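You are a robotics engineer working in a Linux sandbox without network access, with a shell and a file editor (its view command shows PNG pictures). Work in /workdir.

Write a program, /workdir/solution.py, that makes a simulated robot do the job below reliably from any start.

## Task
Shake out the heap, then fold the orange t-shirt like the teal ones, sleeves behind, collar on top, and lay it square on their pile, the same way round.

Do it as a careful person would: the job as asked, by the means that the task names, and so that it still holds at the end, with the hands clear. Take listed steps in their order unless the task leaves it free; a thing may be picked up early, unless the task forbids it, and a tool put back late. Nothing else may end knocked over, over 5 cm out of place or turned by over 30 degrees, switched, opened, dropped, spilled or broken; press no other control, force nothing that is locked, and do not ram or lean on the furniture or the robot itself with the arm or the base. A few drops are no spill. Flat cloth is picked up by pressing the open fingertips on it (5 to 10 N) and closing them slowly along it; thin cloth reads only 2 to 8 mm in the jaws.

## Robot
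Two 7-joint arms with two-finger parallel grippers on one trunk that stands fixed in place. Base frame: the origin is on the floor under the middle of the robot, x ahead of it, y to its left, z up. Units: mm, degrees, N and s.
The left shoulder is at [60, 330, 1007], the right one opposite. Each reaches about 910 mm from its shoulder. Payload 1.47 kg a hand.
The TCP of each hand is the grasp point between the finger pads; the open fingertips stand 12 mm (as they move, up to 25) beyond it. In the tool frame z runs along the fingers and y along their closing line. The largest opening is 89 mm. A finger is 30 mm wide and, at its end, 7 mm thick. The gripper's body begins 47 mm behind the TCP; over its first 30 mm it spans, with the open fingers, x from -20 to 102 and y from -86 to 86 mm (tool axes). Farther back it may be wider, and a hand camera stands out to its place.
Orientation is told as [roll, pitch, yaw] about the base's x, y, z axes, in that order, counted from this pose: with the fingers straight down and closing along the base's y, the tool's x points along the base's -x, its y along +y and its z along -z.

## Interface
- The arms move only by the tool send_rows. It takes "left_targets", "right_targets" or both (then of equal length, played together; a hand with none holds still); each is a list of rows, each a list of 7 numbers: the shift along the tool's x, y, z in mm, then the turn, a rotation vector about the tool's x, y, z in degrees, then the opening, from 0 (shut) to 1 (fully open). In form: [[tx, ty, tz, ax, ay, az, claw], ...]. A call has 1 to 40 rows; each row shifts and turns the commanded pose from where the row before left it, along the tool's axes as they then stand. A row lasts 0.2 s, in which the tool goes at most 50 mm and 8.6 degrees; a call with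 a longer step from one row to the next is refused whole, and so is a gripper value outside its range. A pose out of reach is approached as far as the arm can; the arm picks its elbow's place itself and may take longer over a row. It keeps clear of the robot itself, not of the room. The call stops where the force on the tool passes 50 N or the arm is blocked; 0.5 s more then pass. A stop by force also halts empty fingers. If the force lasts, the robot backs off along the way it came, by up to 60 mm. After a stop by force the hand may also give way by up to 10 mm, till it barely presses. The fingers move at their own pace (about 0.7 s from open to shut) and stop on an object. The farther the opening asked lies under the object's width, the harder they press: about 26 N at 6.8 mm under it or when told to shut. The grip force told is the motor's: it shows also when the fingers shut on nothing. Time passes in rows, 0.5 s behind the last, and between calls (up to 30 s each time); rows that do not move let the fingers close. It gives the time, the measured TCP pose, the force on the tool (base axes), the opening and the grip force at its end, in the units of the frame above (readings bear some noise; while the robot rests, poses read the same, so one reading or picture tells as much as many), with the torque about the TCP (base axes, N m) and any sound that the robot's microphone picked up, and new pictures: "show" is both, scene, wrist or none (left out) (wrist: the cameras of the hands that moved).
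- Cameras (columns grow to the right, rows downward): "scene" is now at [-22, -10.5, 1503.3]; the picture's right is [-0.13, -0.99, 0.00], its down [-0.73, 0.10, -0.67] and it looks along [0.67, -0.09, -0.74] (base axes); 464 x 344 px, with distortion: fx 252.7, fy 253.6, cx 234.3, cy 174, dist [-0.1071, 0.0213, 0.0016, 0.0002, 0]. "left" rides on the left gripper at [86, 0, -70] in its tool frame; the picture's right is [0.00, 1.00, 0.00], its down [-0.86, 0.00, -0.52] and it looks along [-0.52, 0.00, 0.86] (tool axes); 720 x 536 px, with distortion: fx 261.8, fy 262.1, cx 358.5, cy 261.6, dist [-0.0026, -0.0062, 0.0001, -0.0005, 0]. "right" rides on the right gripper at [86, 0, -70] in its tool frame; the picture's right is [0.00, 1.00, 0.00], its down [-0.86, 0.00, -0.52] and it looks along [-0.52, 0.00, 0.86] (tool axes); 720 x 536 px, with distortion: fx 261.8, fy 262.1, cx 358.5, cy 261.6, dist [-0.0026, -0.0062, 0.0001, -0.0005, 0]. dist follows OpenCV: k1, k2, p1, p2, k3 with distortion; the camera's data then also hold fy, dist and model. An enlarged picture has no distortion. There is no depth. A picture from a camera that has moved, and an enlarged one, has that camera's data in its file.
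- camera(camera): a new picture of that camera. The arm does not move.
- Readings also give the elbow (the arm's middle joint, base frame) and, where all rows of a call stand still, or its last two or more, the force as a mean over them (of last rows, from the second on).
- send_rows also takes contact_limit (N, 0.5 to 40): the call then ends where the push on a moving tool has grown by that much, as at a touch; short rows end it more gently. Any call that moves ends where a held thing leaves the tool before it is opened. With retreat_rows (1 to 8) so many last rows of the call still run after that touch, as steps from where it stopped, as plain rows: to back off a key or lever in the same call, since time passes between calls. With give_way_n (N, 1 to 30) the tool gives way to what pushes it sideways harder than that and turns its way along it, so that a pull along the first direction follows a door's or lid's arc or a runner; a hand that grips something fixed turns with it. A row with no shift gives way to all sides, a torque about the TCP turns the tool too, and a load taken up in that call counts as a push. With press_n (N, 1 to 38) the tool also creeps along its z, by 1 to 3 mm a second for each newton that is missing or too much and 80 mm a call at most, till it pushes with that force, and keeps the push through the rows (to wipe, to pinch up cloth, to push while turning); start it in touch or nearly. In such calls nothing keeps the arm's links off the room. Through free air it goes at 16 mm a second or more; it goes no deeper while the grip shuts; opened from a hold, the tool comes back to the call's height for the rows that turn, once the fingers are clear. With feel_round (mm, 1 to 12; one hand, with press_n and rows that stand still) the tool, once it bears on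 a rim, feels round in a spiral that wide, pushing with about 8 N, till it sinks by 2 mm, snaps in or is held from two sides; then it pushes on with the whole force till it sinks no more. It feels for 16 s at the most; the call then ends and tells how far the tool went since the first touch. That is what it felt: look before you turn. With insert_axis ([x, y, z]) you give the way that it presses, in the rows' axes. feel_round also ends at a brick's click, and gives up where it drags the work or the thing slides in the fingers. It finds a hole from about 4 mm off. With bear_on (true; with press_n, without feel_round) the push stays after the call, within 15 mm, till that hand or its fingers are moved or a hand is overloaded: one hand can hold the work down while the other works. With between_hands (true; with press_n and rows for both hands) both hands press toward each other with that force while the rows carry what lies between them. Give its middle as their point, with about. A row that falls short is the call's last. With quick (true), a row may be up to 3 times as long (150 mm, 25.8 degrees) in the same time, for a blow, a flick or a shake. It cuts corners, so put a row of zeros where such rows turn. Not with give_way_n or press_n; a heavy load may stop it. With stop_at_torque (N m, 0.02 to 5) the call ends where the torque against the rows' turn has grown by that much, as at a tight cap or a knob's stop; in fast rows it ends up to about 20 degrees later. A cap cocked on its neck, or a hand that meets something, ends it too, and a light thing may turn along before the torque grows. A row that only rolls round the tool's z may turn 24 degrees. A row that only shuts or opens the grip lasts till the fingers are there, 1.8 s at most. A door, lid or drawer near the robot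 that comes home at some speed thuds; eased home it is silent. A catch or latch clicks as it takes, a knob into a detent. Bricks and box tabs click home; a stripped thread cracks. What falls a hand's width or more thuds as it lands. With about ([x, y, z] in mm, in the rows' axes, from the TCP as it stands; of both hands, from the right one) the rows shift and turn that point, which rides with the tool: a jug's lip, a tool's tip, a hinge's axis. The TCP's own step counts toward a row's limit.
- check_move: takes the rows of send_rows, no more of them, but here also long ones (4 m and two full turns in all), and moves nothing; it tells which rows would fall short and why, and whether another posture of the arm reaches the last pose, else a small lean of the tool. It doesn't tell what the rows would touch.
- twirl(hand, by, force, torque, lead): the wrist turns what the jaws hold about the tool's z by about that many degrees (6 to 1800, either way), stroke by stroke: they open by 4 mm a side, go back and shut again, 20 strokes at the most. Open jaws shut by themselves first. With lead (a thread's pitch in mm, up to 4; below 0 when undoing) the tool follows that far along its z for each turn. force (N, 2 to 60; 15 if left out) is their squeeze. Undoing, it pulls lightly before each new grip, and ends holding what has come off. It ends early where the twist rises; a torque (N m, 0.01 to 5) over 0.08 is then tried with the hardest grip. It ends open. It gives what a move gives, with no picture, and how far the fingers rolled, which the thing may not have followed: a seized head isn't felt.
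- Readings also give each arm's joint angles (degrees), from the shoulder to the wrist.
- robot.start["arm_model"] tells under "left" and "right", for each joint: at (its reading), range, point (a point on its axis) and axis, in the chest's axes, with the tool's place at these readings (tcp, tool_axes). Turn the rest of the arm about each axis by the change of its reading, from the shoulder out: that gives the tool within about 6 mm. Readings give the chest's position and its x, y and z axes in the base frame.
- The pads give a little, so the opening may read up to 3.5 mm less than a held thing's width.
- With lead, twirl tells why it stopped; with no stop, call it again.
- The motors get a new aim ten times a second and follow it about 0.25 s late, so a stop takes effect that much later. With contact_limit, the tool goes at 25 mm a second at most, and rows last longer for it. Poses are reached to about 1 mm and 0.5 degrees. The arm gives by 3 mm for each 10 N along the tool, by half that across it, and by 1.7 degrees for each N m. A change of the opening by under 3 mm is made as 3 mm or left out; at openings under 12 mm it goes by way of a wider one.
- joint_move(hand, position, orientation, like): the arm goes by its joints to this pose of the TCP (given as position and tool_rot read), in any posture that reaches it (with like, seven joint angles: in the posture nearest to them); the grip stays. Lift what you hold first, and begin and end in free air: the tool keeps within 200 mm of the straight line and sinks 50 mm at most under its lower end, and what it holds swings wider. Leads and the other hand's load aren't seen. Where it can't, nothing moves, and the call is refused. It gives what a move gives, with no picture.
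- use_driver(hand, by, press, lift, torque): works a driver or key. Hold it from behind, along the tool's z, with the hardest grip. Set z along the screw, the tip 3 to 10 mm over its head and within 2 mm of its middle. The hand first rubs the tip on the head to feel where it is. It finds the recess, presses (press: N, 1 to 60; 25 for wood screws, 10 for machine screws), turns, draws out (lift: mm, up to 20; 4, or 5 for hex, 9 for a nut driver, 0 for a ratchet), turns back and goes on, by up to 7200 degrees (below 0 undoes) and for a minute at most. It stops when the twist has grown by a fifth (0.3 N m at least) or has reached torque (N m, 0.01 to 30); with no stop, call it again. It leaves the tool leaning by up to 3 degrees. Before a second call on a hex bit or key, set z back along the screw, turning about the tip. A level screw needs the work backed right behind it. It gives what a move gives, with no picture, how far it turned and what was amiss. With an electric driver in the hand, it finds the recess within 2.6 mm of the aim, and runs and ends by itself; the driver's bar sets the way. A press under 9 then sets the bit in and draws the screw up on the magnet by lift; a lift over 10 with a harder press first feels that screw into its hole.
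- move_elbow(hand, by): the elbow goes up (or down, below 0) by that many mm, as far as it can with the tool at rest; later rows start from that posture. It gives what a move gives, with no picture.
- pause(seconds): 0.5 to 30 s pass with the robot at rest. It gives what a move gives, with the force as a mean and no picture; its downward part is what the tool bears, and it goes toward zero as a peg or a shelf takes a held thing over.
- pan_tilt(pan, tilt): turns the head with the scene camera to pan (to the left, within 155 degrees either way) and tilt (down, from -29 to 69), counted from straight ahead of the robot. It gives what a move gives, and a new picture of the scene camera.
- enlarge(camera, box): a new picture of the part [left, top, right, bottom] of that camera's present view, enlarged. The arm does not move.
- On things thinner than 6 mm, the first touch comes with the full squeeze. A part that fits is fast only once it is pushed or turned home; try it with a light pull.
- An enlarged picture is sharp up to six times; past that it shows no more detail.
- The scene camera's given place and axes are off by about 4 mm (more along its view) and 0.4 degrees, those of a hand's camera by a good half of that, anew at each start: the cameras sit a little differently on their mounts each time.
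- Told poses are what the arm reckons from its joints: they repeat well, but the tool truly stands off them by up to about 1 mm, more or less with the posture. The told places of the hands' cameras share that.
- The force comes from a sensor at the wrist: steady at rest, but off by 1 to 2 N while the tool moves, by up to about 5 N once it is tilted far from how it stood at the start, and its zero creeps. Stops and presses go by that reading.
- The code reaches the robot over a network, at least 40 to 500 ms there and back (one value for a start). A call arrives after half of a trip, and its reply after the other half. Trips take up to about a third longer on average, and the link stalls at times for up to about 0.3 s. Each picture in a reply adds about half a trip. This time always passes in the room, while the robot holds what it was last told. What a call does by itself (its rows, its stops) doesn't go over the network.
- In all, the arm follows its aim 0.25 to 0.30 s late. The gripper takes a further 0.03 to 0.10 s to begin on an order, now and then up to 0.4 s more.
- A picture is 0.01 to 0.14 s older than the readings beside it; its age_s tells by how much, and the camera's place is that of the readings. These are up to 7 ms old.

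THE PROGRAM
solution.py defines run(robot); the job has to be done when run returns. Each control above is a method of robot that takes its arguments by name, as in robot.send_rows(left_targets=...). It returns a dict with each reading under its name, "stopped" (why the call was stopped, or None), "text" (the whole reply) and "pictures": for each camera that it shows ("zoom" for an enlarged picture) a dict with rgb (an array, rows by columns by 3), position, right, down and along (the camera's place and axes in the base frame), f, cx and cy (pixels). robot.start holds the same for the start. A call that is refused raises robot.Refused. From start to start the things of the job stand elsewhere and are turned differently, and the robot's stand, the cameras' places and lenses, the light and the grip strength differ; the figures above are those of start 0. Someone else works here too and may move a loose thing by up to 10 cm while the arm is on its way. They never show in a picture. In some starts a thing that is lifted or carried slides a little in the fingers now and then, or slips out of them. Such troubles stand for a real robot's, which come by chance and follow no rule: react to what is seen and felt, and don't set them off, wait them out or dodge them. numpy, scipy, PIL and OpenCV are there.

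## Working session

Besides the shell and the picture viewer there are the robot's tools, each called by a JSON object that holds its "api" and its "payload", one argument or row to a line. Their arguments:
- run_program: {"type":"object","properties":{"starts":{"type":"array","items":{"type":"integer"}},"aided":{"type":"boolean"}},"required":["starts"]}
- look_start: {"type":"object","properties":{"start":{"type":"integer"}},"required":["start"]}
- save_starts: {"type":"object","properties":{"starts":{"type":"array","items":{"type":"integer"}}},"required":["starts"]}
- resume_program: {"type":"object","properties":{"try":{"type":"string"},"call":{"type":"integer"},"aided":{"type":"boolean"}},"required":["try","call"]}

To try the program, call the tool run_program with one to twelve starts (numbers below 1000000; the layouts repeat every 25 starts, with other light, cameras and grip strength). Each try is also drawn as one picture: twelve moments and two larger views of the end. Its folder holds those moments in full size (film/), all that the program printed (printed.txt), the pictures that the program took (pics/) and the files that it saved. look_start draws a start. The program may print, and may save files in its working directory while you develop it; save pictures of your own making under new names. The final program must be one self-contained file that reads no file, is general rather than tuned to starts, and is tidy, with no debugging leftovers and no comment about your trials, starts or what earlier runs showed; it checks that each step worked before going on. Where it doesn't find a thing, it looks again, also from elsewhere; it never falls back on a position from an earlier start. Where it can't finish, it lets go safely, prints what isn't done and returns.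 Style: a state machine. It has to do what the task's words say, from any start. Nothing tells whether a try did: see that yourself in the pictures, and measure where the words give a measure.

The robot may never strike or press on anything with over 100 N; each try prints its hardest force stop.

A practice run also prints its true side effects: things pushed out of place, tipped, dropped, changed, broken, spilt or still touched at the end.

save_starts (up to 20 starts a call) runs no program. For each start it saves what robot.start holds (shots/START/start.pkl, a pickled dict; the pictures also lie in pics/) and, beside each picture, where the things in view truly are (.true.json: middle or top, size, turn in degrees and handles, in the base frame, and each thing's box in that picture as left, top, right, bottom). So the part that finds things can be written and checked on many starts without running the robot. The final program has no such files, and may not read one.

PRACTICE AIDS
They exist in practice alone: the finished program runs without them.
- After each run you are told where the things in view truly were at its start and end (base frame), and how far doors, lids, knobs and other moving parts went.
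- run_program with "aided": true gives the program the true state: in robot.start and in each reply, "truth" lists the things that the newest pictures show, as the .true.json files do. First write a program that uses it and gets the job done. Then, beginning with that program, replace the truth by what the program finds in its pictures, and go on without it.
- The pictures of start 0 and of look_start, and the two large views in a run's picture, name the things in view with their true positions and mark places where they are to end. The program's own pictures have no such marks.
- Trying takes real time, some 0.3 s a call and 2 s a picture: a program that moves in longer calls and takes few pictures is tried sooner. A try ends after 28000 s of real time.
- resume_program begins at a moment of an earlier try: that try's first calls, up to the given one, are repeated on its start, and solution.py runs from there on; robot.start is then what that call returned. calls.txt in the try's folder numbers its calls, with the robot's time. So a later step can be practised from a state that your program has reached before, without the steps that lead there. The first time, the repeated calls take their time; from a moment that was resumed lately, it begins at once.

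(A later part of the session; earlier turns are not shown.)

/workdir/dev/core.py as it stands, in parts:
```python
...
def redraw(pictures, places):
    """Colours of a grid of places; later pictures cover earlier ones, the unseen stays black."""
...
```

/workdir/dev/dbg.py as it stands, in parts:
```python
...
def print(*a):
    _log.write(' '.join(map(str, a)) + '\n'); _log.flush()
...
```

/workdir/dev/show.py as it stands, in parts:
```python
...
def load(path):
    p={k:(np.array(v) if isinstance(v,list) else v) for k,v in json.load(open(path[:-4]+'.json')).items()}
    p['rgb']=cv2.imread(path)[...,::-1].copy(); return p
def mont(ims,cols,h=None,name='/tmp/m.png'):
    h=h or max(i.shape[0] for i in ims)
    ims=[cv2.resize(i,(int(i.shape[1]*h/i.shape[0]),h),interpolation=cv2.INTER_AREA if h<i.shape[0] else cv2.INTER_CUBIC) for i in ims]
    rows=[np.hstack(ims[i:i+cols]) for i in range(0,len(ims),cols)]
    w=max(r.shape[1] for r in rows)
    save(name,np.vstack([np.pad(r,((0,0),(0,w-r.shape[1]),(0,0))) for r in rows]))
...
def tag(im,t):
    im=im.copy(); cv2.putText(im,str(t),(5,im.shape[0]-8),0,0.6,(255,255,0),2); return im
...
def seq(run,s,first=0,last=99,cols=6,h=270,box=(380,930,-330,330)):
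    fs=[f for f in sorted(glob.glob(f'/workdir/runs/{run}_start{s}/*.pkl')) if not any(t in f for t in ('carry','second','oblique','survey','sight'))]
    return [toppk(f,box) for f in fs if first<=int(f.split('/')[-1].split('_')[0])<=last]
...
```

View /tmp/m.png

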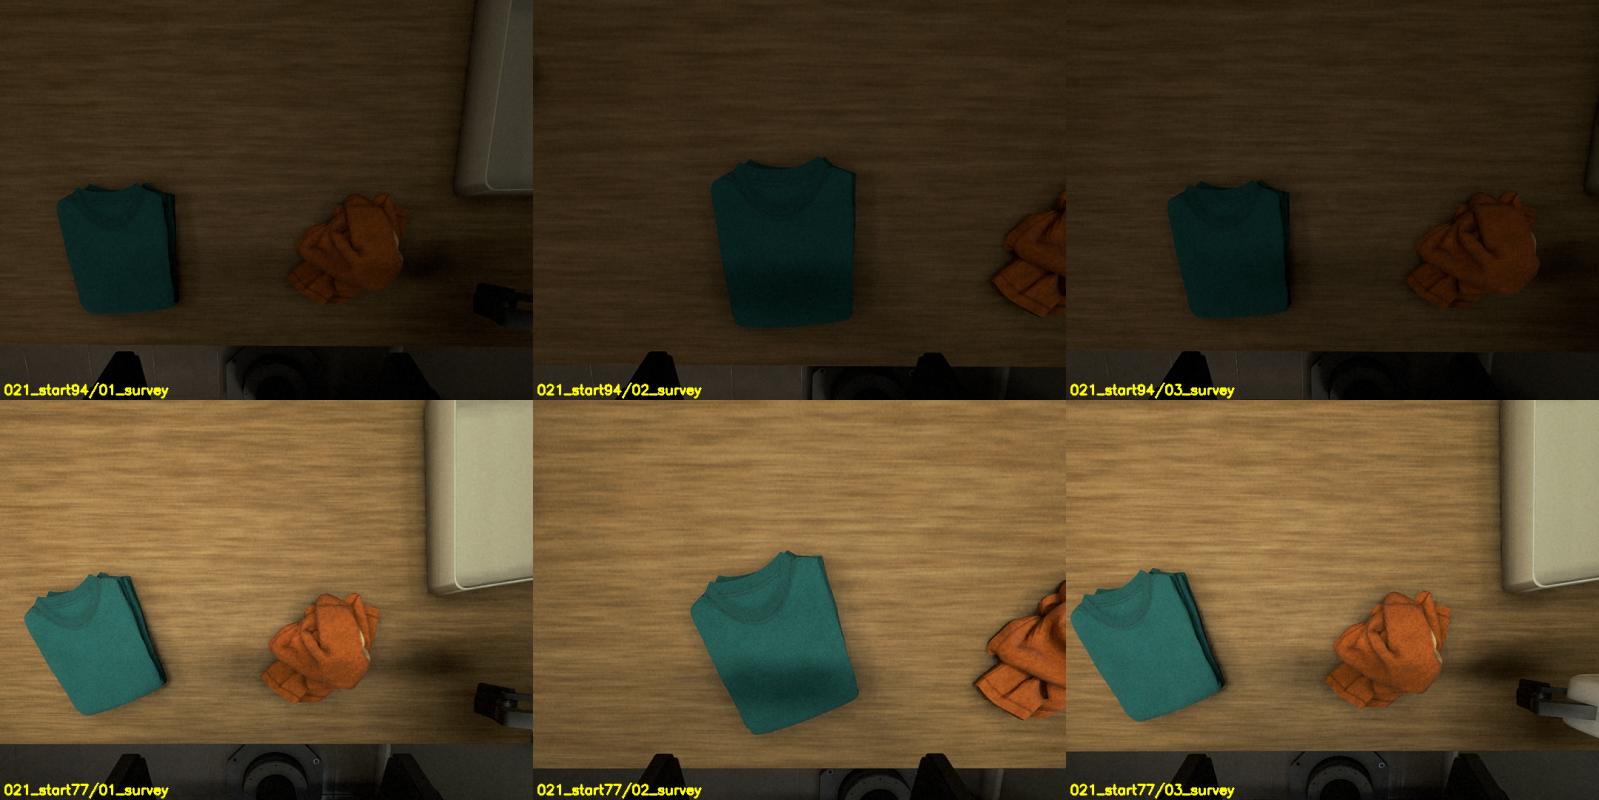

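```bash
cd /workdir/dev; cat > /tmp/light.py <<'E'
import sys,glob,pickle,re; sys.path.insert(0,'/workdir/dev')
import numpy as np, core
seen={}
for f in sorted(glob.glob('/workdir/runs/*/02_survey.pkl')):
    s=int(re.search(r'start(\d+)',f).group(1)); seen[s]=f
rows=[]
for s,f in sorted(seen.items()):
    d=pickle.load(open(f,'rb')); r=d['pictures']['zoom']['rgb']
    m=np.median(r[:r.shape[0]//4].reshape(-1,3),0); rows.append((m[0],s,m))
for m0,s,m in sorted(rows,key=lambda r:r[0]): print(s,np.int_(m).tolist(),end=' | ')
print(len(rows))
E
python3 /tmp/light.py; ls /workdir/shots | wc -l; ls /workdir/shots | tr '\n' ' '
```

```text
94 [52, 39, 20] | 14 [85, 66, 43] | 20 [88, 63, 37] | 79 [88, 72, 48] | 15 [98, 76, 47] | 28 [105, 84, 60] | 64 [108, 87, 55] | 30 [109, 88, 61] | 73 [111, 95, 66] | 3 [112, 88, 56] | 13 [112, 90, 58] | 83 [113, 87, 55] | 38 [117, 91, 58] | 10 [123, 96, 62] | 45 [124, 96, 60] | 80 [125, 99, 70] | 53 [126, 96, 58] | 7 [128, 105, 71] | 51 [129, 99, 64] | 61 [131, 102, 62] | 71 [131, 101, 61] | 1 [132, 106, 68] | 52 [133, 102, 65] | 8 [134, 105, 66] | 40 [134, 105, 71] | 66 [134, 105, 68] | 39 [135, 109, 70] | 26 [138, 106, 67] | 37 [138, 101, 59] | 74 [139, 116, 77] | 59 [140, 107, 70] | 76 [140, 113, 74] | 75 [141, 112, 71] | 70 [142, 115, 74] | 34 [143, 109, 65] | 55 [144, 107, 66] | 4 [146, 125, 85] | 62 [146, 112, 70] | 77 [146, 111, 65] | 54 [148, 113, 78] | 5 [149, 112, 71] | 0 [150, 117, 74] | 84 [150, 112, 67] | 56 [151, 116, 79] | 2 [152, 119, 86] | 25 [152, 117, 74] | 27 [153, 113, 69] | 58 [156, 127, 84] | 68 [156, 96, 49] | 35 [160, 119, 75] | 47 [161, 134, 97] | 78 [163, 127, 82] | 60 [164, 132, 87] | 72 [166, 130, 84] | 63 [167, 123, 72] | 36 [174, 143, 93] | 67 [174, 126, 78] | 65 [178, 137, 92] | 69 [181, 145, 102] | 57 [184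, 132, 78] | 12 [191, 143, 88] | 31 [196, 144, 86] | 22 [201, 152, 96] | 48 [201, 163, 104] | 29 [202, 154, 98] | 82 [210, 166, 112] | 32 [214, 161, 96] | 33 [220, 159, 98] | 81 [224, 171, 111] | 50 [238, 185, 128] | 70
45
0 1 10 11 12 13 14 15 16 17 18 19 2 20 21 22 23 24 25 26 27 28 29 3 30 31 32 33 34 35 36 37 38 39 4 40 41 45 47 48 5 6 7 8 9 
```

{"api": "save_starts", "payload": {
  "starts": [100,101,102,103,104,105,106,107,108,109,110,111,112,113,114,115,116,117,118,119]
}}

```text
shots/100: start.pkl, pics/000_scene.true.json, pics/000_right.true.json, pics/000_left.true.json
shots/101: start.pkl, pics/000_scene.true.json, pics/000_right.true.json, pics/000_left.true.json
shots/102: start.pkl, pics/000_scene.true.json, pics/000_right.true.json, pics/000_left.true.json
shots/103: start.pkl, pics/000_scene.true.json, pics/000_right.true.json, pics/000_left.true.json
shots/104: start.pkl, pics/000_scene.true.json, pics/000_right.true.json, pics/000_left.true.json
shots/105: start.pkl, pics/000_scene.true.json, pics/000_right.true.json, pics/000_left.true.json
shots/106: start.pkl, pics/000_scene.true.json, pics/000_right.true.json, pics/000_left.true.json
shots/107: start.pkl, pics/000_scene.true.json, pics/000_right.true.json, pics/000_left.true.json
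shots/108: start.pkl, pics/000_scene.true.json, pics/000_right.true.json, pics/000_left.true.json
shots/109: start.pkl, pics/000_scene.true.json, pics/000_right.true.json, pics/000_left.true.json
shots/110: start.pkl, pics/000_scene.true.json, pics/000_right.true.json, pics/000_left.true.json
shots/111: start.pkl, pics/000_scene.true.json, pics/000_right.true.json, pics/000_left.true.json
shots/112: start.pkl, pics/000_scene.true.json, pics/000_right.true.json, pics/000_left.true.json
shots/113: start.pkl, pics/000_scene.true.json, pics/000_right.true.json, pics/000_left.true.json
shots/114: start.pkl, pics/000_scene.true.json, pics/000_right.true.json, pics/000_left.true.json
shots/115: start.pkl, pics/000_scene.true.json, pics/000_right.true.json, pics/000_left.true.json
shots/116: start.pkl, pics/000_scene.true.json, pics/000_right.true.json, pics/000_left.true.json
shots/117: start.pkl, pics/000_scene.true.json, pics/000_right.true.json, pics/000_left.true.json
shots/118: start.pkl, pics/000_scene.true.json, pics/000_right.true.json, pics/000_left.true.json
shots/119: start.pkl, pics/000_scene.true.json, pics/000_right.true.json, pics/000_left.true.json
```

{"api": "save_starts", "payload": {
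  "starts": [120,121,122,123,124,125,126,127,128,129,130,131,132,133,134,135,136,137,138,139]
}}

```text
shots/120: start.pkl, pics/000_scene.true.json, pics/000_right.true.json, pics/000_left.true.json
shots/121: start.pkl, pics/000_scene.true.json, pics/000_right.true.json, pics/000_left.true.json
shots/122: start.pkl, pics/000_scene.true.json, pics/000_right.true.json, pics/000_left.true.json
shots/123: start.pkl, pics/000_scene.true.json, pics/000_right.true.json, pics/000_left.true.json
shots/124: start.pkl, pics/000_scene.true.json, pics/000_right.true.json, pics/000_left.true.json
shots/125: start.pkl, pics/000_scene.true.json, pics/000_right.true.json, pics/000_left.true.json
shots/126: start.pkl, pics/000_scene.true.json, pics/000_right.true.json, pics/000_left.true.json
shots/127: start.pkl, pics/000_scene.true.json, pics/000_right.true.json, pics/000_left.true.json
shots/128: start.pkl, pics/000_scene.true.json, pics/000_right.true.json, pics/000_left.true.json
shots/129: start.pkl, pics/000_scene.true.json, pics/000_right.true.json, pics/000_left.true.json
shots/130: start.pkl, pics/000_scene.true.json, pics/000_right.true.json, pics/000_left.true.json
shots/131: start.pkl, pics/000_scene.true.json, pics/000_right.true.json, pics/000_left.true.json
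shots/132: start.pkl, pics/000_scene.true.json, pics/000_right.true.json, pics/000_left.true.json
shots/133: start.pkl, pics/000_scene.true.json, pics/000_right.true.json, pics/000_left.true.json
shots/134: start.pkl, pics/000_scene.true.json, pics/000_right.true.json, pics/000_left.true.json
shots/135: start.pkl, pics/000_scene.true.json, pics/000_right.true.json, pics/000_left.true.json
shots/136: start.pkl, pics/000_scene.true.json, pics/000_right.true.json, pics/000_left.true.json
shots/137: start.pkl, pics/000_scene.true.json, pics/000_right.true.json, pics/000_left.true.json
shots/138: start.pkl, pics/000_scene.true.json, pics/000_right.true.json, pics/000_left.true.json
shots/139: start.pkl, pics/000_scene.true.json, pics/000_right.true.json, pics/000_left.true.json
```

{"api": "save_starts", "payload": {
  "starts": [140,141,142,143,144,145,146,147,148,149,150,151,152,153,154,155,156,157,158,159]
}}

```text
shots/140: start.pkl, pics/000_scene.true.json, pics/000_right.true.json, pics/000_left.true.json
shots/141: start.pkl, pics/000_scene.true.json, pics/000_right.true.json, pics/000_left.true.json
shots/142: start.pkl, pics/000_scene.true.json, pics/000_right.true.json, pics/000_left.true.json
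shots/143: start.pkl, pics/000_scene.true.json, pics/000_right.true.json, pics/000_left.true.json
shots/144: start.pkl, pics/000_scene.true.json, pics/000_right.true.json, pics/000_left.true.json
shots/145: start.pkl, pics/000_scene.true.json, pics/000_right.true.json, pics/000_left.true.json
shots/146: start.pkl, pics/000_scene.true.json, pics/000_right.true.json, pics/000_left.true.json
shots/147: start.pkl, pics/000_scene.true.json, pics/000_right.true.json, pics/000_left.true.json
shots/148: start.pkl, pics/000_scene.true.json, pics/000_right.true.json, pics/000_left.true.json
shots/149: start.pkl, pics/000_scene.true.json, pics/000_right.true.json, pics/000_left.true.json
shots/150: start.pkl, pics/000_scene.true.json, pics/000_right.true.json, pics/000_left.true.json
shots/151: start.pkl, pics/000_scene.true.json, pics/000_right.true.json, pics/000_left.true.json
shots/152: start.pkl, pics/000_scene.true.json, pics/000_right.true.json, pics/000_left.true.json
shots/153: start.pkl, pics/000_scene.true.json, pics/000_right.true.json, pics/000_left.true.json
shots/154: start.pkl, pics/000_scene.true.json, pics/000_right.true.json, pics/000_left.true.json
shots/155: start.pkl, pics/000_scene.true.json, pics/000_right.true.json, pics/000_left.true.json
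shots/156: start.pkl, pics/000_scene.true.json, pics/000_right.true.json, pics/000_left.true.json
shots/157: start.pkl, pics/000_scene.true.json, pics/000_right.true.json, pics/000_left.true.json
shots/158: start.pkl, pics/000_scene.true.json, pics/000_right.true.json, pics/000_left.true.json
shots/159: start.pkl, pics/000_scene.true.json, pics/000_right.true.json, pics/000_left.true.json
```

{"api": "save_starts", "payload": {
  "starts": [160,161,162,163,164,165,166,167,168,169,170,171,172,173,174,175,176,177,178,94]
}}

```text
shots/160: start.pkl, pics/000_scene.true.json, pics/000_right.true.json, pics/000_left.true.json
shots/161: start.pkl, pics/000_scene.true.json, pics/000_right.true.json, pics/000_left.true.json
shots/162: start.pkl, pics/000_scene.true.json, pics/000_right.true.json, pics/000_left.true.json
shots/163: start.pkl, pics/000_scene.true.json, pics/000_right.true.json, pics/000_left.true.json
shots/164: start.pkl, pics/000_scene.true.json, pics/000_right.true.json, pics/000_left.true.json
shots/165: start.pkl, pics/000_scene.true.json, pics/000_right.true.json, pics/000_left.true.json
shots/166: start.pkl, pics/000_scene.true.json, pics/000_right.true.json, pics/000_left.true.json
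shots/167: start.pkl, pics/000_scene.true.json, pics/000_right.true.json, pics/000_left.true.json
shots/168: start.pkl, pics/000_scene.true.json, pics/000_right.true.json, pics/000_left.true.json
shots/169: start.pkl, pics/000_scene.true.json, pics/000_right.true.json, pics/000_left.true.json
shots/170: start.pkl, pics/000_scene.true.json, pics/000_right.true.json, pics/000_left.true.json
shots/171: start.pkl, pics/000_scene.true.json, pics/000_right.true.json, pics/000_left.true.json
shots/172: start.pkl, pics/000_scene.true.json, pics/000_right.true.json, pics/000_left.true.json
shots/173: start.pkl, pics/000_scene.true.json, pics/000_right.true.json, pics/000_left.true.json
shots/174: start.pkl, pics/000_scene.true.json, pics/000_right.true.json, pics/000_left.true.json
shots/175: start.pkl, pics/000_scene.true.json, pics/000_right.true.json, pics/000_left.true.json
shots/176: start.pkl, pics/000_scene.true.json, pics/000_right.true.json, pics/000_left.true.json
shots/177: start.pkl, pics/000_scene.true.json, pics/000_right.true.json, pics/000_left.true.json
shots/178: start.pkl, pics/000_scene.true.json, pics/000_right.true.json, pics/000_left.true.json
shots/94: start.pkl, pics/000_scene.true.json, pics/000_right.true.json, pics/000_left.true.json
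```

```bash
cd /workdir/dev; cat > /tmp/light2.py <<'E'
import sys,glob,pickle,re; sys.path.insert(0,'/workdir/dev')
import numpy as np, core, cv2
from show import mont,tag
rows=[]
for f in glob.glob('/workdir/shots/*/start.pkl'):
    s=int(f.split('/')[-2]); d=pickle.load(open(f,'rb')); out=[]
    for c in ('scene','left','right'):
        p=d['pictures'][c]; x,y=np.mgrid[800:950:3,-100:200:3]
        r=core.redraw([p],np.dstack([x,y,np.full(x.shape,740)])).reshape(-1,3); r=r[r.max(1)>0]
        m=np.median(r,0) if len(r) else np.zeros(3)
        out.append(m)
    rows.append((s,np.array(out),d))
pickle.dump([(s,o) for s,o,d in rows],open('/tmp/light.pkl','wb'))
def show(key,name):
    o=sorted(rows,key=key); print(name)
    for s,m,d in o[:5]+o[-5:]: print('  ',s,np.int_(m).tolist(), round(key((s,m,d)),2))
    return o
o=show(lambda r:r[1][1,0],'left level'); show(lambda r:r[1][0,0],'scene level')
a=show(lambda r:np.log(r[1][1,0]/r[1][1,1]),'left red'); b=show(lambda r:np.log(r[1][1,1]/r[1][1,2]),'left yellow')
show(lambda r:np.log(r[1][0,0]/r[1][0,1]),'scene red')
ims=[]
for s,m,d in o[:2]+o[-2:]+a[:1]+a[-1:]+b[:1]+b[-1:]:
    ims+= [tag(d['pictures'][c]['rgb'],s) for c in ('scene','left')]
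mont(ims,4,290)
E
python3 /tmp/light2.py
```

```text
left level
   94 [[84, 70, 48], [80, 60, 33], [136, 103, 59]] 80.0
   128 [[98, 71, 44], [87, 67, 47], [123, 92, 62]] 87.0
   113 [[99, 76, 46], [93, 72, 44], [154, 114, 68]] 93.0
   110 [[119, 95, 66], [97, 76, 52], [12, 10, 9]] 97.0
   154 [[88, 71, 51], [99, 78, 56], [14, 12, 10]] 99.0
   134 [[146, 100, 64], [207, 152, 100], [41, 25, 11]] 207.0
   22 [[195, 158, 104], [212, 161, 100], [164, 126, 75]] 212.0
   171 [[223, 164, 101], [216, 153, 93], [94, 65, 35]] 216.0
   32 [[214, 162, 96], [221, 163, 96], [16, 14, 9]] 221.0
   168 [[217, 165, 106], [252, 190, 120], [200, 158, 104]] 252.0
scene level
   19 [[47, 44, 38], [196, 142, 83], [20, 15, 9]] 47.0
   106 [[57, 54, 47], [181, 143, 92], [149, 113, 71]] 57.0
   94 [[84, 70, 48], [80, 60, 33], [136, 103, 59]] 84.0
   154 [[88, 71, 51], [99, 78, 56], [14, 12, 10]] 88.0
   160 [[91, 73, 44], [112, 91, 57], [104, 85, 51]] 91.0
   159 [[200, 153, 94], [205, 142, 84], [174, 120, 69]] 200.0
   33 [[207, 149, 91], [193, 139, 84], [209, 150, 91]] 207.0
   32 [[214, 162, 96], [221, 163, 96], [16, 14, 9]] 214.0
   168 [[217, 165, 106], [252, 190, 120], [200, 158, 104]] 217.0
   171 [[223, 164, 101], [216, 153, 93], [94, 65, 35]] 223.0
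left red
   146 [[171, 143, 94], [160, 136, 87], [148, 117, 72]] 0.16
   4 [[166, 130, 84], [165, 140, 95], [150, 119, 76]] 0.16
   148 [[154, 123, 80], [156, 131, 88], [139, 110, 71]] 0.17
   127 [[121, 91, 55], [111, 93, 60], [13, 13, 9]] 0.18
   176 [[176, 140, 95], [170, 141, 97], [18, 15, 11]] 0.19
   117 [[162, 123, 85], [167, 118, 72], [12, 9, 7]] 0.35
   126 [[152, 116, 74], [191, 134, 80], [143, 103, 63]] 0.35
   123 [[182, 134, 82], [183, 127, 75], [157, 110, 63]] 0.37
   159 [[200, 153, 94], [205, 142, 84], [174, 120, 69]] 0.37
   169 [[147, 115, 78], [172, 116, 73], [166, 125, 82]] 0.39
left yellow
   154 [[88, 71, 51], [99, 78, 56], [14, 12, 10]] 0.33
   28 [[95, 80, 57], [126, 101, 72], [12, 12, 10]] 0.34
   47 [[147, 121, 84], [132, 109, 77], [115, 95, 67]] 0.35
   125 [[110, 86, 59], [103, 85, 60], [144, 113, 74]] 0.35
   2 [[154, 122, 86], [146, 115, 81], [138, 114, 82]] 0.35
   156 [[121, 91, 54], [124, 96, 55], [123, 89, 49]] 0.56
   135 [[138, 101, 57], [136, 102, 58], [159, 123, 71]] 0.56
   119 [[96, 76, 47], [110, 79, 44], [18, 11, 7]] 0.59
   137 [[169, 128, 77], [136, 97, 54], [14, 11, 7]] 0.59
   94 [[84, 70, 48], [80, 60, 33], [136, 103, 59]] 0.6
scene red
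   106 [[57, 54, 47], [181, 143, 92], [149, 113, 71]] 0.05
   19 [[47, 44, 38], [196, 142, 83], [20, 15, 9]] 0.07
   28 [[95, 80, 57], [126, 101, 72], [12, 12, 10]] 0.17
   102 [[113, 95, 67], [114, 89, 59], [15, 12, 8]] 0.17
   146 [[171, 143, 94], [160, 136, 87], [148, 117, 72]] 0.18
   118 [[198, 143, 83], [203, 158, 98], [174, 138, 85]] 0.33
   174 [[161, 116, 68], [175, 131, 79], [176, 124, 71]] 0.33
   33 [[207, 149, 91], [193, 139, 84], [209, 150, 91]] 0.33
   139 [[157, 113, 64], [174, 128, 74], [174, 126, 71]] 0.33
   134 [[146, 100, 64], [207, 152, 100], [41, 25, 11]] 0.38
```

View /tmp/m.png

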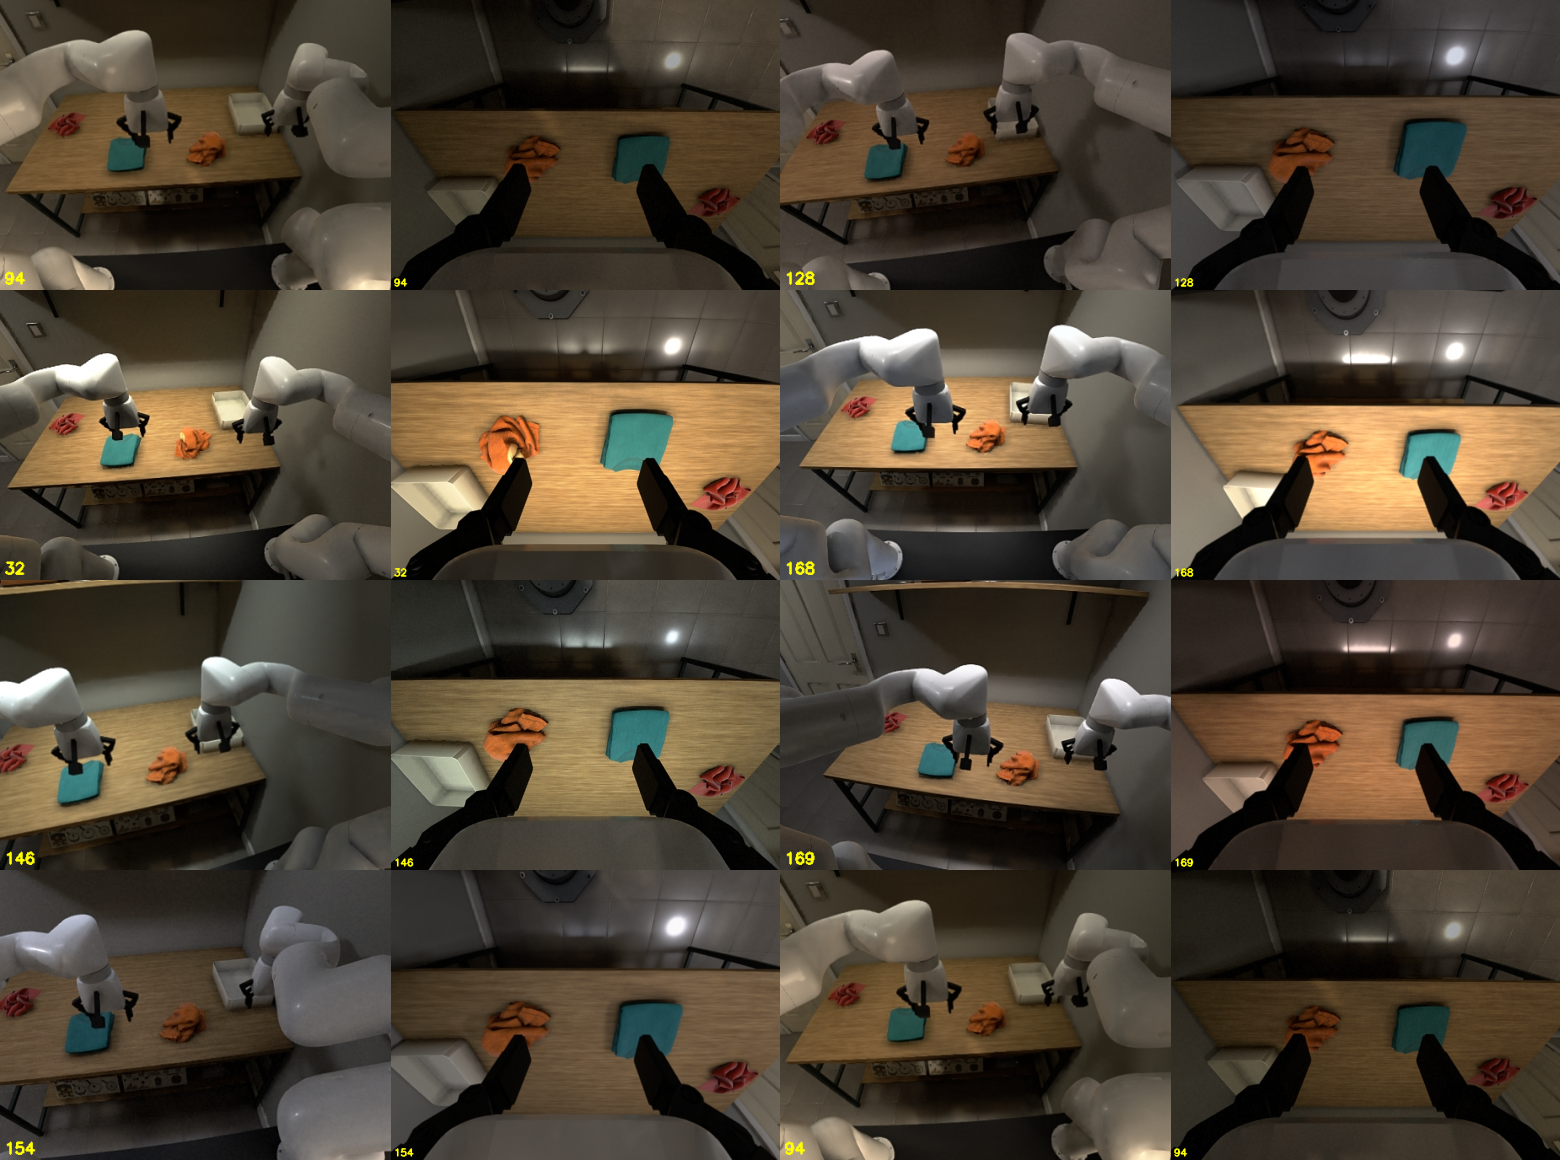

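```bash
cd /workdir; n=$(grep -n "blocked" runs/021_start81/log.txt | head -1 | cut -d: -f1); sed -n "$((n-22)),$((n+8))p" runs/021_start81/log.txt | grep -v "^     T" | cut -c1-260; echo; n=$(grep -n "passed its limit" runs/021_start80/log.txt | head -1 | cut -d: -f1); sed -n "$((n-22)),$((n+4))p" runs/021_start80/log.txt | cut -c1-260
```

```text
#75 park<look t=178.0 w=646 l [600, 219, 920] op26.4 F[0.2, 0.5, 0.0] e305 q[10, 16, 1, 99, 0, 63, 12] | r [600, -220, 919] op26.4 F[0.1, 0.0, -0.2] e-303 q[11, 16, 0, 99, 0, 63, 11]
#76 pictures_from<pictures_from<overview t=180.5 w=649 l [610, 51, 1149] op88.4 F[-0.1, 0.1, -0.4] e265 q[25, 17, 7, 65, -11, 81, 32] | r [600, -220, 919] op26.4 F[0.4, 0.1, -0.2] e-303 q[11, 16, 0, 99, 0, 63, 11]
   edge 448.0 lane 9.0 table 739.3000380771678 pile_top 782.3000380771678 obst 622.0 -231.0 0 None
   find_front Frame(origin=array([712.02, -20.86]), along=array([ 1.  , -0.05]))
   strip [-91, -91, -89, -85, -83, -81, -79, -78, -77, -79, -79, -80, -81] [155, 156, 157, 158, 159, 159, 160, 161, 201, 203, 204, 190, 160]
== tuck table 739.3000380771678
#78 take<tuck t=186.0 w=657 l [865, 51, 844] op30.8 F[0.3, -0.2, -0.1] e226 q[21, 63, -1, 52, -22, 27, 34] | r [484, 75, 845] op31.6 F[0.1, 0.2, 0.1] e-217 q[54, 18, -2, 118, -58, 33, 102]
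   still [865.99  50.56] 0.82 0.06
   still [482.22  75.98] 0.69 0.01
#79 pinch<take<tuck t=189.2 w=664 l [859, 51, 757] op30.8 F[0.1, -0.3, -0.4] e220 q[22, 71, -5, 52, -23, 19, 39] | r [474, 78, 756] op31.6 F[0.5, 0.1, -0.1] e-175 q[56, 29, -5, 117, -69, 28, 117]
#80 press<pinch<take<tuck t=190.6 w=671 l [865, 50, 751] op30.8 F[-0.4, -0.2, 2.3] e221 q[22, 74, -4, 48, -23, 21, 38] | r [479, 78, 751] op31.6 F[-1.2, -0.1, 4.8] e-172 q[56, 30, -5, 116, -70, 28, 117]
#81 press<pinch<take<tuck t=191.9 w=679 l [868, 50, 751] op30.8 F[-1.4, -0.2, 3.9] e221 q[22, 75, -4, 46, -22, 21, 37] | r [480, 78, 751] op31.6 F[-1.5, -0.4, 7.0] e-171 q[56, 30, -5, 116, -70, 28, 117]
#82 pinch<take<tuck t=193.7 w=690 l [871, 44, 751] op4.4 F[-0.6, 2.1, 6.6] e220 q[22, 77, -4, 41, -22, 23, 37] | r [482, 73, 751] op3.2 F[0.2, 1.7, 6.7] e-173 q[56, 30, -6, 116, -71, 27, 118]
#83 tuck t=196.8 w=715 l [864, -67, 854] op2.4 F[-1.0, -2.3, -1.1] e163 q[41, 79, -46, 39, -80, 3, 135] | r [462, -34, 861] op2.0 F[2.4, 0.0, 0.1] e-291 q[50, 1, -7, 138, -65, 28, 102]
  !! ['stopped in row 10 (left hand): the arm was blocked (arm near the other arm); the commanded pose is now the measured one']
tuck: stopped in row 10 (left hand): the arm was blocked (arm near the other arm); the commanded pose is now the measured one
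== recover table 739.3000380771678
#84 recover t=198.8 w=736 l [867, -63, 772] op2.4 F[1.6, 1.1, 11.5] e205 q[32, 95, -45, 19, -66, 9, 124] | r [461, -33, 762] op2.0 F[2.2, -0.3, 0.6] e-231 q[50, 16, -8, 135, -88, 23, 128]
#85 release<recover t=203.1 w=777 l [728, -40, 796] op40.0 F[0.7, 0.0, 0.0] e246 q[13, 53, 26, 96, -150, 55, 150] | r [426, -32, 800] op40.0 F[0.4, 0.1, -0.1] e-265 q[52, 6, -6, 141, -79, 27, 121]
  !! ['left hand out of reach, approached as far as the arm can: row 9 (row 9: the arm would meet the other arm; short by 12.0 mm and 0.0 degrees)']

== look table 740.0000380771678
#224 park<look t=529.2 w=1839 l [600, 220, 920] op35.3 F[0.0, 0.0, -0.1] e305 q[10, 16, 1, 99, 0, 64, 11] | r [600, -221, 1000] op35.6 F[-0.3, 0.7, 0.2] e-303 q[13, 14, -2, 89, 0, 76, 10]
     T [[730, 59, 742], [659, -47, 743], [629, 133, 753], [669, 78, 782]] [503.0, 230.0, 748.0] 0.32 792.0
#225 park<look t=531.1 w=1840 l [600, 220, 920] op35.3 F[0.0, 0.0, -0.1] e305 q[10, 16, 1, 99, 0, 64, 11] | r [600, -220, 921] op35.6 F[-0.3, 0.6, 0.4] e-301 q[13, 16, -2, 99, 0, 63, 10]
     T [[730, 59, 742], [659, -47, 743], [629, 133, 753], [669, 78, 782]] [503.0, 230.0, 748.0] 0.32 792.0
#226 pictures_from<pictures_from<overview t=533.1 w=1842 l [610, 51, 1149] op88.7 F[0.3, 0.2, -0.5] e264 q[25, 18, 7, 65, -12, 82, 32] | r [600, -220, 921] op35.6 F[-0.5, 0.7, 0.0] e-301 q[13, 16, -2, 99, 0, 63, 10]
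     T [[730, 59, 742], [659, -47, 743], [629, 133, 753], [669, 78, 782]] [503.0, 230.0, 748.0] 0.32 792.0
   edge 449.0 lane 9.0 table 740.0000380771678 pile_top 774.0000380771678 obst 623.0 -197.0 0 None
   find_front None
== shake_out table 740.0000380771678
   find_ends [array([677.71, -33.87]), array([510.64, 216.15])]
#228 take<take_ends<shake_out t=537.2 w=1847 l [519, 216, 874] op36.7 F[0.1, 0.2, 0.0] e318 q[14, -1, 0, 133, -4, 38, 18] | r [677, -34, 870] op35.6 F[-0.1, 0.3, 0.1] e-220 q[25, 49, 1, 55, 0, 74, 25]
     T [[730, 59, 742], [659, -47, 743], [629, 133, 753], [669, 78, 782]] [503.0, 230.0, 748.0] 0.32 792.0
   still [519.53 216.15] 0.96 0.01
   still [677.71 -33.87] 0.84 0.05
#229 pinch<take<take_ends t=540.6 w=1855 l [519, 217, 750] op36.7 F[0.0, -0.4, 0.9] e299 q[14, 15, 0, 137, -7, 17, 21] | r [679, -33, 748] op35.6 F[-0.4, 0.6, 0.2] e-213 q[25, 56, 1, 63, -1, 59, 25]
     T [[730, 59, 742], [664, -44, 742], [629, 134, 754], [669, 78, 781]] [503.0, 226.0, 752.0] 0.32 792.0
#230 press<pinch<take<take_ends t=541.8 w=1860 l [519, 216, 747] op37.3 F[-1.4, -0.1, 5.7] e298 q[13, 15, 0, 137, -7, 17, 21] | r [679, -33, 743] op35.6 F[-0.4, 0.8, 4.5] e-213 q[24, 57, 1, 63, 0, 59, 25]
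     T [[730, 59, 742], [664, -44, 741], [629, 134, 754], [669, 78, 781]] [502.0, 225.0, 753.0] 0.31 792.0
#231 pinch<take<take_ends<shake_out t=543.7 w=1868 l [520, 210, 747] op3.2 F[0.5, 1.0, 6.0] e296 q[14, 16, 0, 137, -8, 16, 22] | r [680, -27, 742] op3.6 F[1.0, -0.4, 6.3] e-209 q[25, 58, 0, 61, -1, 60, 26]
     T [[730, 59, 742], [664, -27, 741], [630, 136, 754], [670, 79, 781]] [503.0, 210.0, 750.0] 0.3 792.0
#232 lift_and_shake<shake_out t=544.7 w=1875 l [522, 208, 773] op3.2 F[1.1, -1.3, 3.0] e301 q[14, 12, 0, 137, -7, 20, 21] | r [680, -25, 770] op3.2 F[0.4, 0.5, 3.0] e-212 q[25, 56, 1, 60, 0, 62, 26]
  !! ['stopped in row 3 (right hand): the force on the tool passed its limit at 50 N (the readings are from after the stop); the commanded pose is now the measured one']
     T [[730, 59, 742], [683, -35, 743], [633, 137, 754], [670, 79, 781]] [505.0, 209.0, 776.0] 0.31 797.0
shake_out: stopped in row 3 (right hand): the force on the tool passed its limit at 50 N (the readings are from after the stop); the commanded pose is now the measured one
== recover table 740.0000380771678
#233 recover t=545.5 w=1880 l [519, 210, 754] op3.2 F[0.2, 0.1, 0.1] e298 q[14, 15, 0, 137, -8, 18, 22] | r [678, -27, 745] op3.2 F[-0.8, 0.6, 3.3] e-210 q[25, 58, 1, 61, 0, 60, 26]
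```

```bash
cd /workdir/dev; python3 -c "
from show import *
mont(seq('021',76,4,12)+seq('021',81,6,14),6,270)
"
```

```text
(no output)
```

View /tmp/m.png

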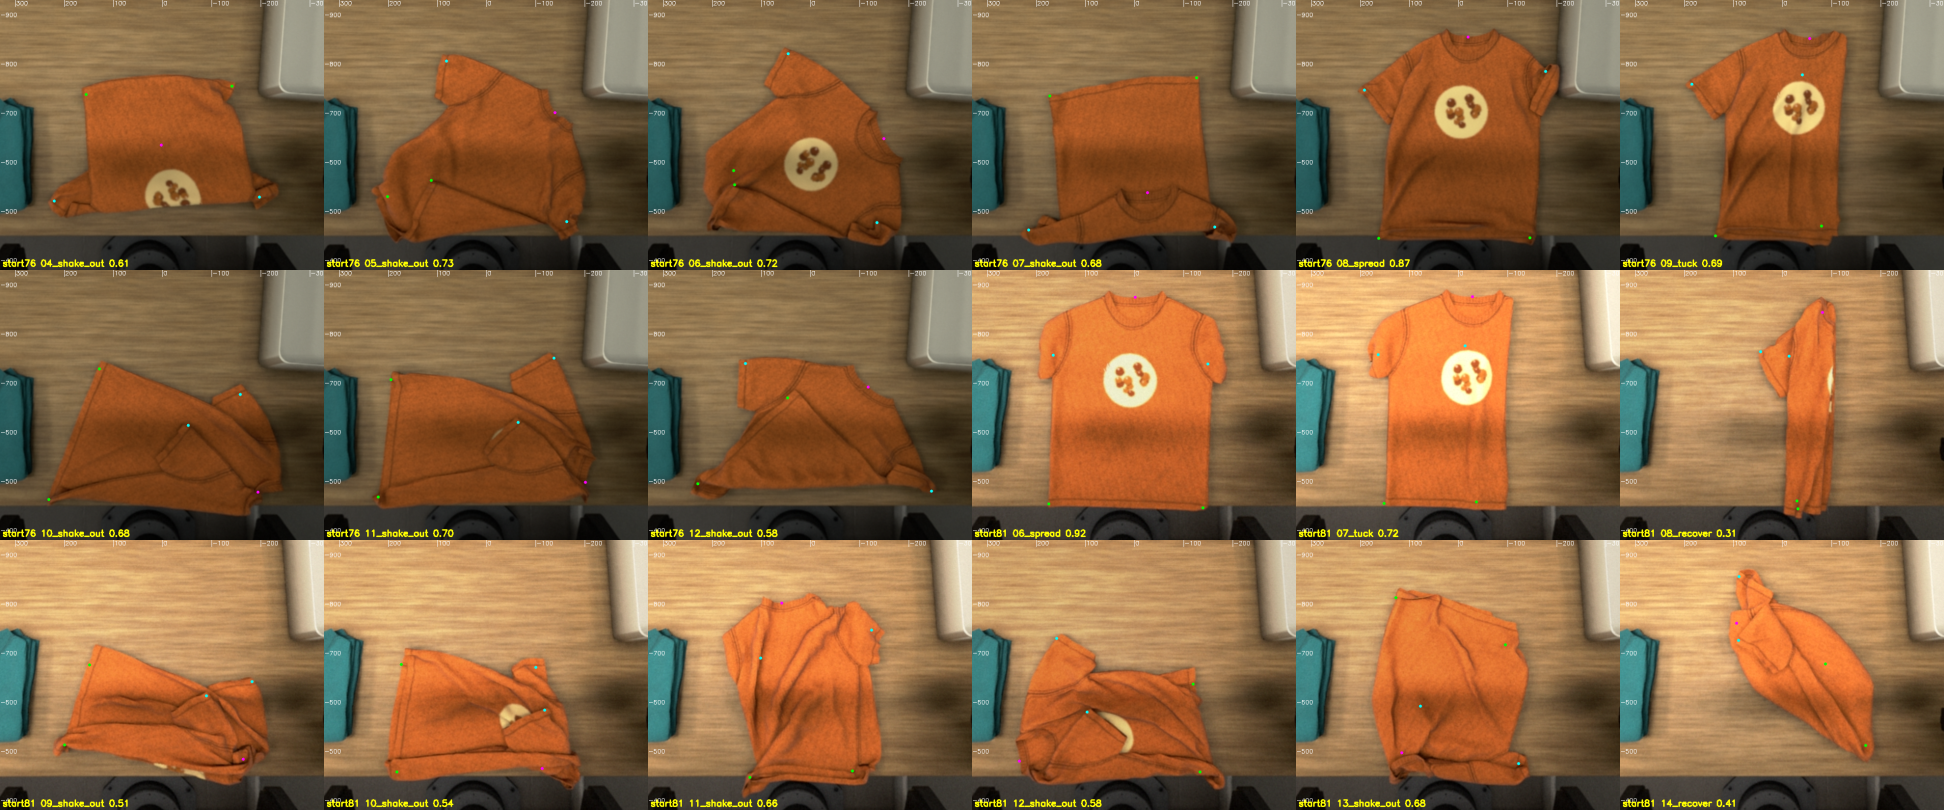

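```bash
cd /workdir; cat > /tmp/st.py <<'E'
import glob,re,numpy as np
seen={}
for f in sorted(glob.glob('/workdir/runs/0[12]*/log.txt')):
    s=int(re.search(r'start(\d+)',f).group(1)); h=re.findall(r'surface_height ([\d.]+)',open(f).read())
    if len(h)>=2 and int(f.split('/')[-2][:3])>=15: seen[s]=(float(h[0]),float(h[1]))
print(' | '.join('%d %.0f %.0f'%(s,*v) for s,v in sorted(seen.items(),key=lambda k:k[1][1])))
a=np.array(list(seen.values())); print(a.mean(0),a.std(0),np.corrcoef(a.T)[0,1])
rows=[]
for f in sorted(glob.glob('/workdir/runs/0[12]*/log.txt')):
    r=int(f.split('/')[-2][:3])
    if r<17: continue
    L=open(f).read().split('\n')
    for i,l in enumerate(L):
        if re.match(r'#\d+ pinch<take<tuck',l) and i+1<len(L):
            j=i+1
            while j<len(L) and not L[j].startswith('#'): j+=1
            if j>=len(L) or not re.match(r'#\d+ tuck',L[j]): continue
            P=[np.array(eval(x)) for x in re.findall(r'[lr] (\[[^\]]*\]) op',l)]
            k=int(P[1][0]>P[0][0]); p=P[k]; sh=np.array([60,330*(1-2*k),1007]); al=(P[k]-P[1-k])[:2]; al=al/np.linalg.norm(al)
            inw=np.array([al[1],-al[0]])*(1-2*k); q=np.r_[p[:2]+122*inw+2.7*al,p[2]+130]
            ev=[x for x in L[j+1:j+3] if '!!' in x]
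            Q=[eval(x) for x in re.findall(r'q(\[[^\]]*\])',L[j])][k]
            dt=float(re.search(r't=([\d.]+)',L[j]).group(1))-float(re.search(r't=([\d.]+)',l).group(1))
            rows.append((np.linalg.norm(q-sh),f.split('/')[-2],'lr'[k],p.tolist(),Q,round(dt,1),ev[0][30:150] if ev else ''))
rows.sort(key=lambda r:-r[0])
for r in rows[:26]: print('%.0f'%r[0],*r[1:])
d=np.array([r[0] for r in rows]); print(len(d),np.percentile(d,[10,25,50,75,90]))
for k in 'lr': print(k,np.percentile([r[0] for r in rows if r[2]==k],[10,25,50,75,90]))
print([ (round(r[0]),r[1]) for r in rows[26:] if r[-1]])
E
python3 /tmp/st.py
```

```text
80 728 768 | 75 732 768 | 35 737 769 | 54 737 770 | 52 739 770 | 66 734 770 | 71 737 771 | 78 739 771 | 64 740 771 | 79 740 771 | 60 733 771 | 27 738 772 | 33 730 772 | 37 735 772 | 72 735 772 | 70 737 773 | 31 750 773 | 29 744 773 | 48 732 774 | 74 737 774 | 65 733 774 | 83 743 774 | 84 742 774 | 94 726 774 | 30 731 774 | 25 743 775 | 32 735 775 | 67 740 775 | 57 738 775 | 45 740 776 | 51 737 776 | 50 736 776 | 62 744 776 | 28 735 776 | 26 746 776 | 55 739 776 | 77 741 776 | 58 740 776 | 81 742 776 | 39 749 776 | 34 721 777 | 40 740 777 | 82 743 777 | 47 742 777 | 63 739 777 | 76 740 777 | 53 735 777 | 56 748 778 | 73 745 778 | 61 719 778 | 38 744 778 | 69 747 779 | 36 737 779 | 68 744 781 | 59 760 782
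[738.48727273 774.53274943] [6.77774579 3.08674843] 0.35934274527596766
916 018_start59 l [877, 62, 752] [17, 73, 0, 49, -37, 19, 49] 5.6 
912 021_start74 r [868, -52, 750] [45, 83, -62, 43, -58, 0, 131] 2.9  approached as far as the arm can: row 8 (row 8: the arm would meet the other arm; short by 12.0 mm and 0.0 degrees)']
911 021_start81 l [871, 44, 751] [41, 79, -46, 39, -80, 3, 135] 3.1  hand): the arm was blocked (arm near the other arm); the commanded pose is now the measured one']
910 018_start59 r [870, -72, 751] [51, 97, -84, 51, 5, -6, 96] 3.0  hand): the held thing left the tool; the commanded pose is now the measured one']
910 018_start59 r [878, -70, 751] [17, 73, 0, 50, -32, 18, 43] 5.7 
909 021_start76 r [869, -61, 751] [24, 72, -11, 52, -15, 18, 38] 5.2 
909 019_start34 r [865, -59, 750] [25, 72, -12, 51, -12, 21, 36] 5.2 
908 020_start62 r [857, -21, 751] [19, 73, 4, 48, -38, 23, 46] 6.1 
908 019_start26 r [862, -44, 750] [25, 72, -11, 52, -12, 20, 35] 5.5 
908 021_start84 r [867, -57, 750] [24, 72, -10, 51, -14, 20, 36] 5.2 
907 018_start51 l [864, 63, 750] [21, 71, -6, 50, -19, 24, 38] 5.4 
907 017_start39 r [867, -61, 750] [23, 72, -10, 50, -12, 21, 34] 6.2 
907 017_start38 r [859, -46, 751] [26, 71, -12, 52, -11, 21, 35] 5.2 
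906 021_start82 r [865, -44, 751] [24, 72, -9, 51, -13, 19, 33] 5.3 
906 019_start31 r [865, -63, 750] [24, 71, -11, 51, -12, 21, 35] 5.3 
906 018_start51 r [861, -57, 750] [24, 71, -10, 52, -13, 23, 37] 5.4 
905 018_start54 l [862, 48, 751] [22, 71, -6, 51, -18, 21, 35] 5.3 
905 018_start58 r [863, -49, 751] [24, 72, -9, 51, -12, 20, 33] 5.2 
905 021_start81 r [867, -73, 750] [23, 71, -10, 52, -13, 21, 36] 5.3 
905 019_start36 r [861, -57, 751] [25, 71, -11, 52, -12, 23, 36] 5.4 
905 020_start66 r [858, -38, 750] [25, 72, -10, 50, -13, 22, 35] 5.4 
904 021_start76 l [864, 54, 751] [21, 71, -4, 50, -21, 22, 37] 5.2 
904 017_start39 l [865, 58, 752] [21, 71, -5, 51, -18, 21, 35] 5.3 
903 019_start38 r [860, -56, 752] [25, 71, -11, 52, -10, 22, 33] 5.2 
903 017_start26 r [861, -60, 750] [24, 71, -9, 51, -12, 23, 35] 5.4 
903 021_start78 r [860, -56, 751] [24, 71, -10, 52, -12, 23, 35] 5.6 
147 [877.32393126 885.70195741 892.00667812 900.06018945 906.22616224]
l [876.08095539 885.50575148 891.4272005  898.13502699 902.77811172]
r [880.28459171 885.86887881 892.40267554 903.32198494 907.0285936 ]
[]
```

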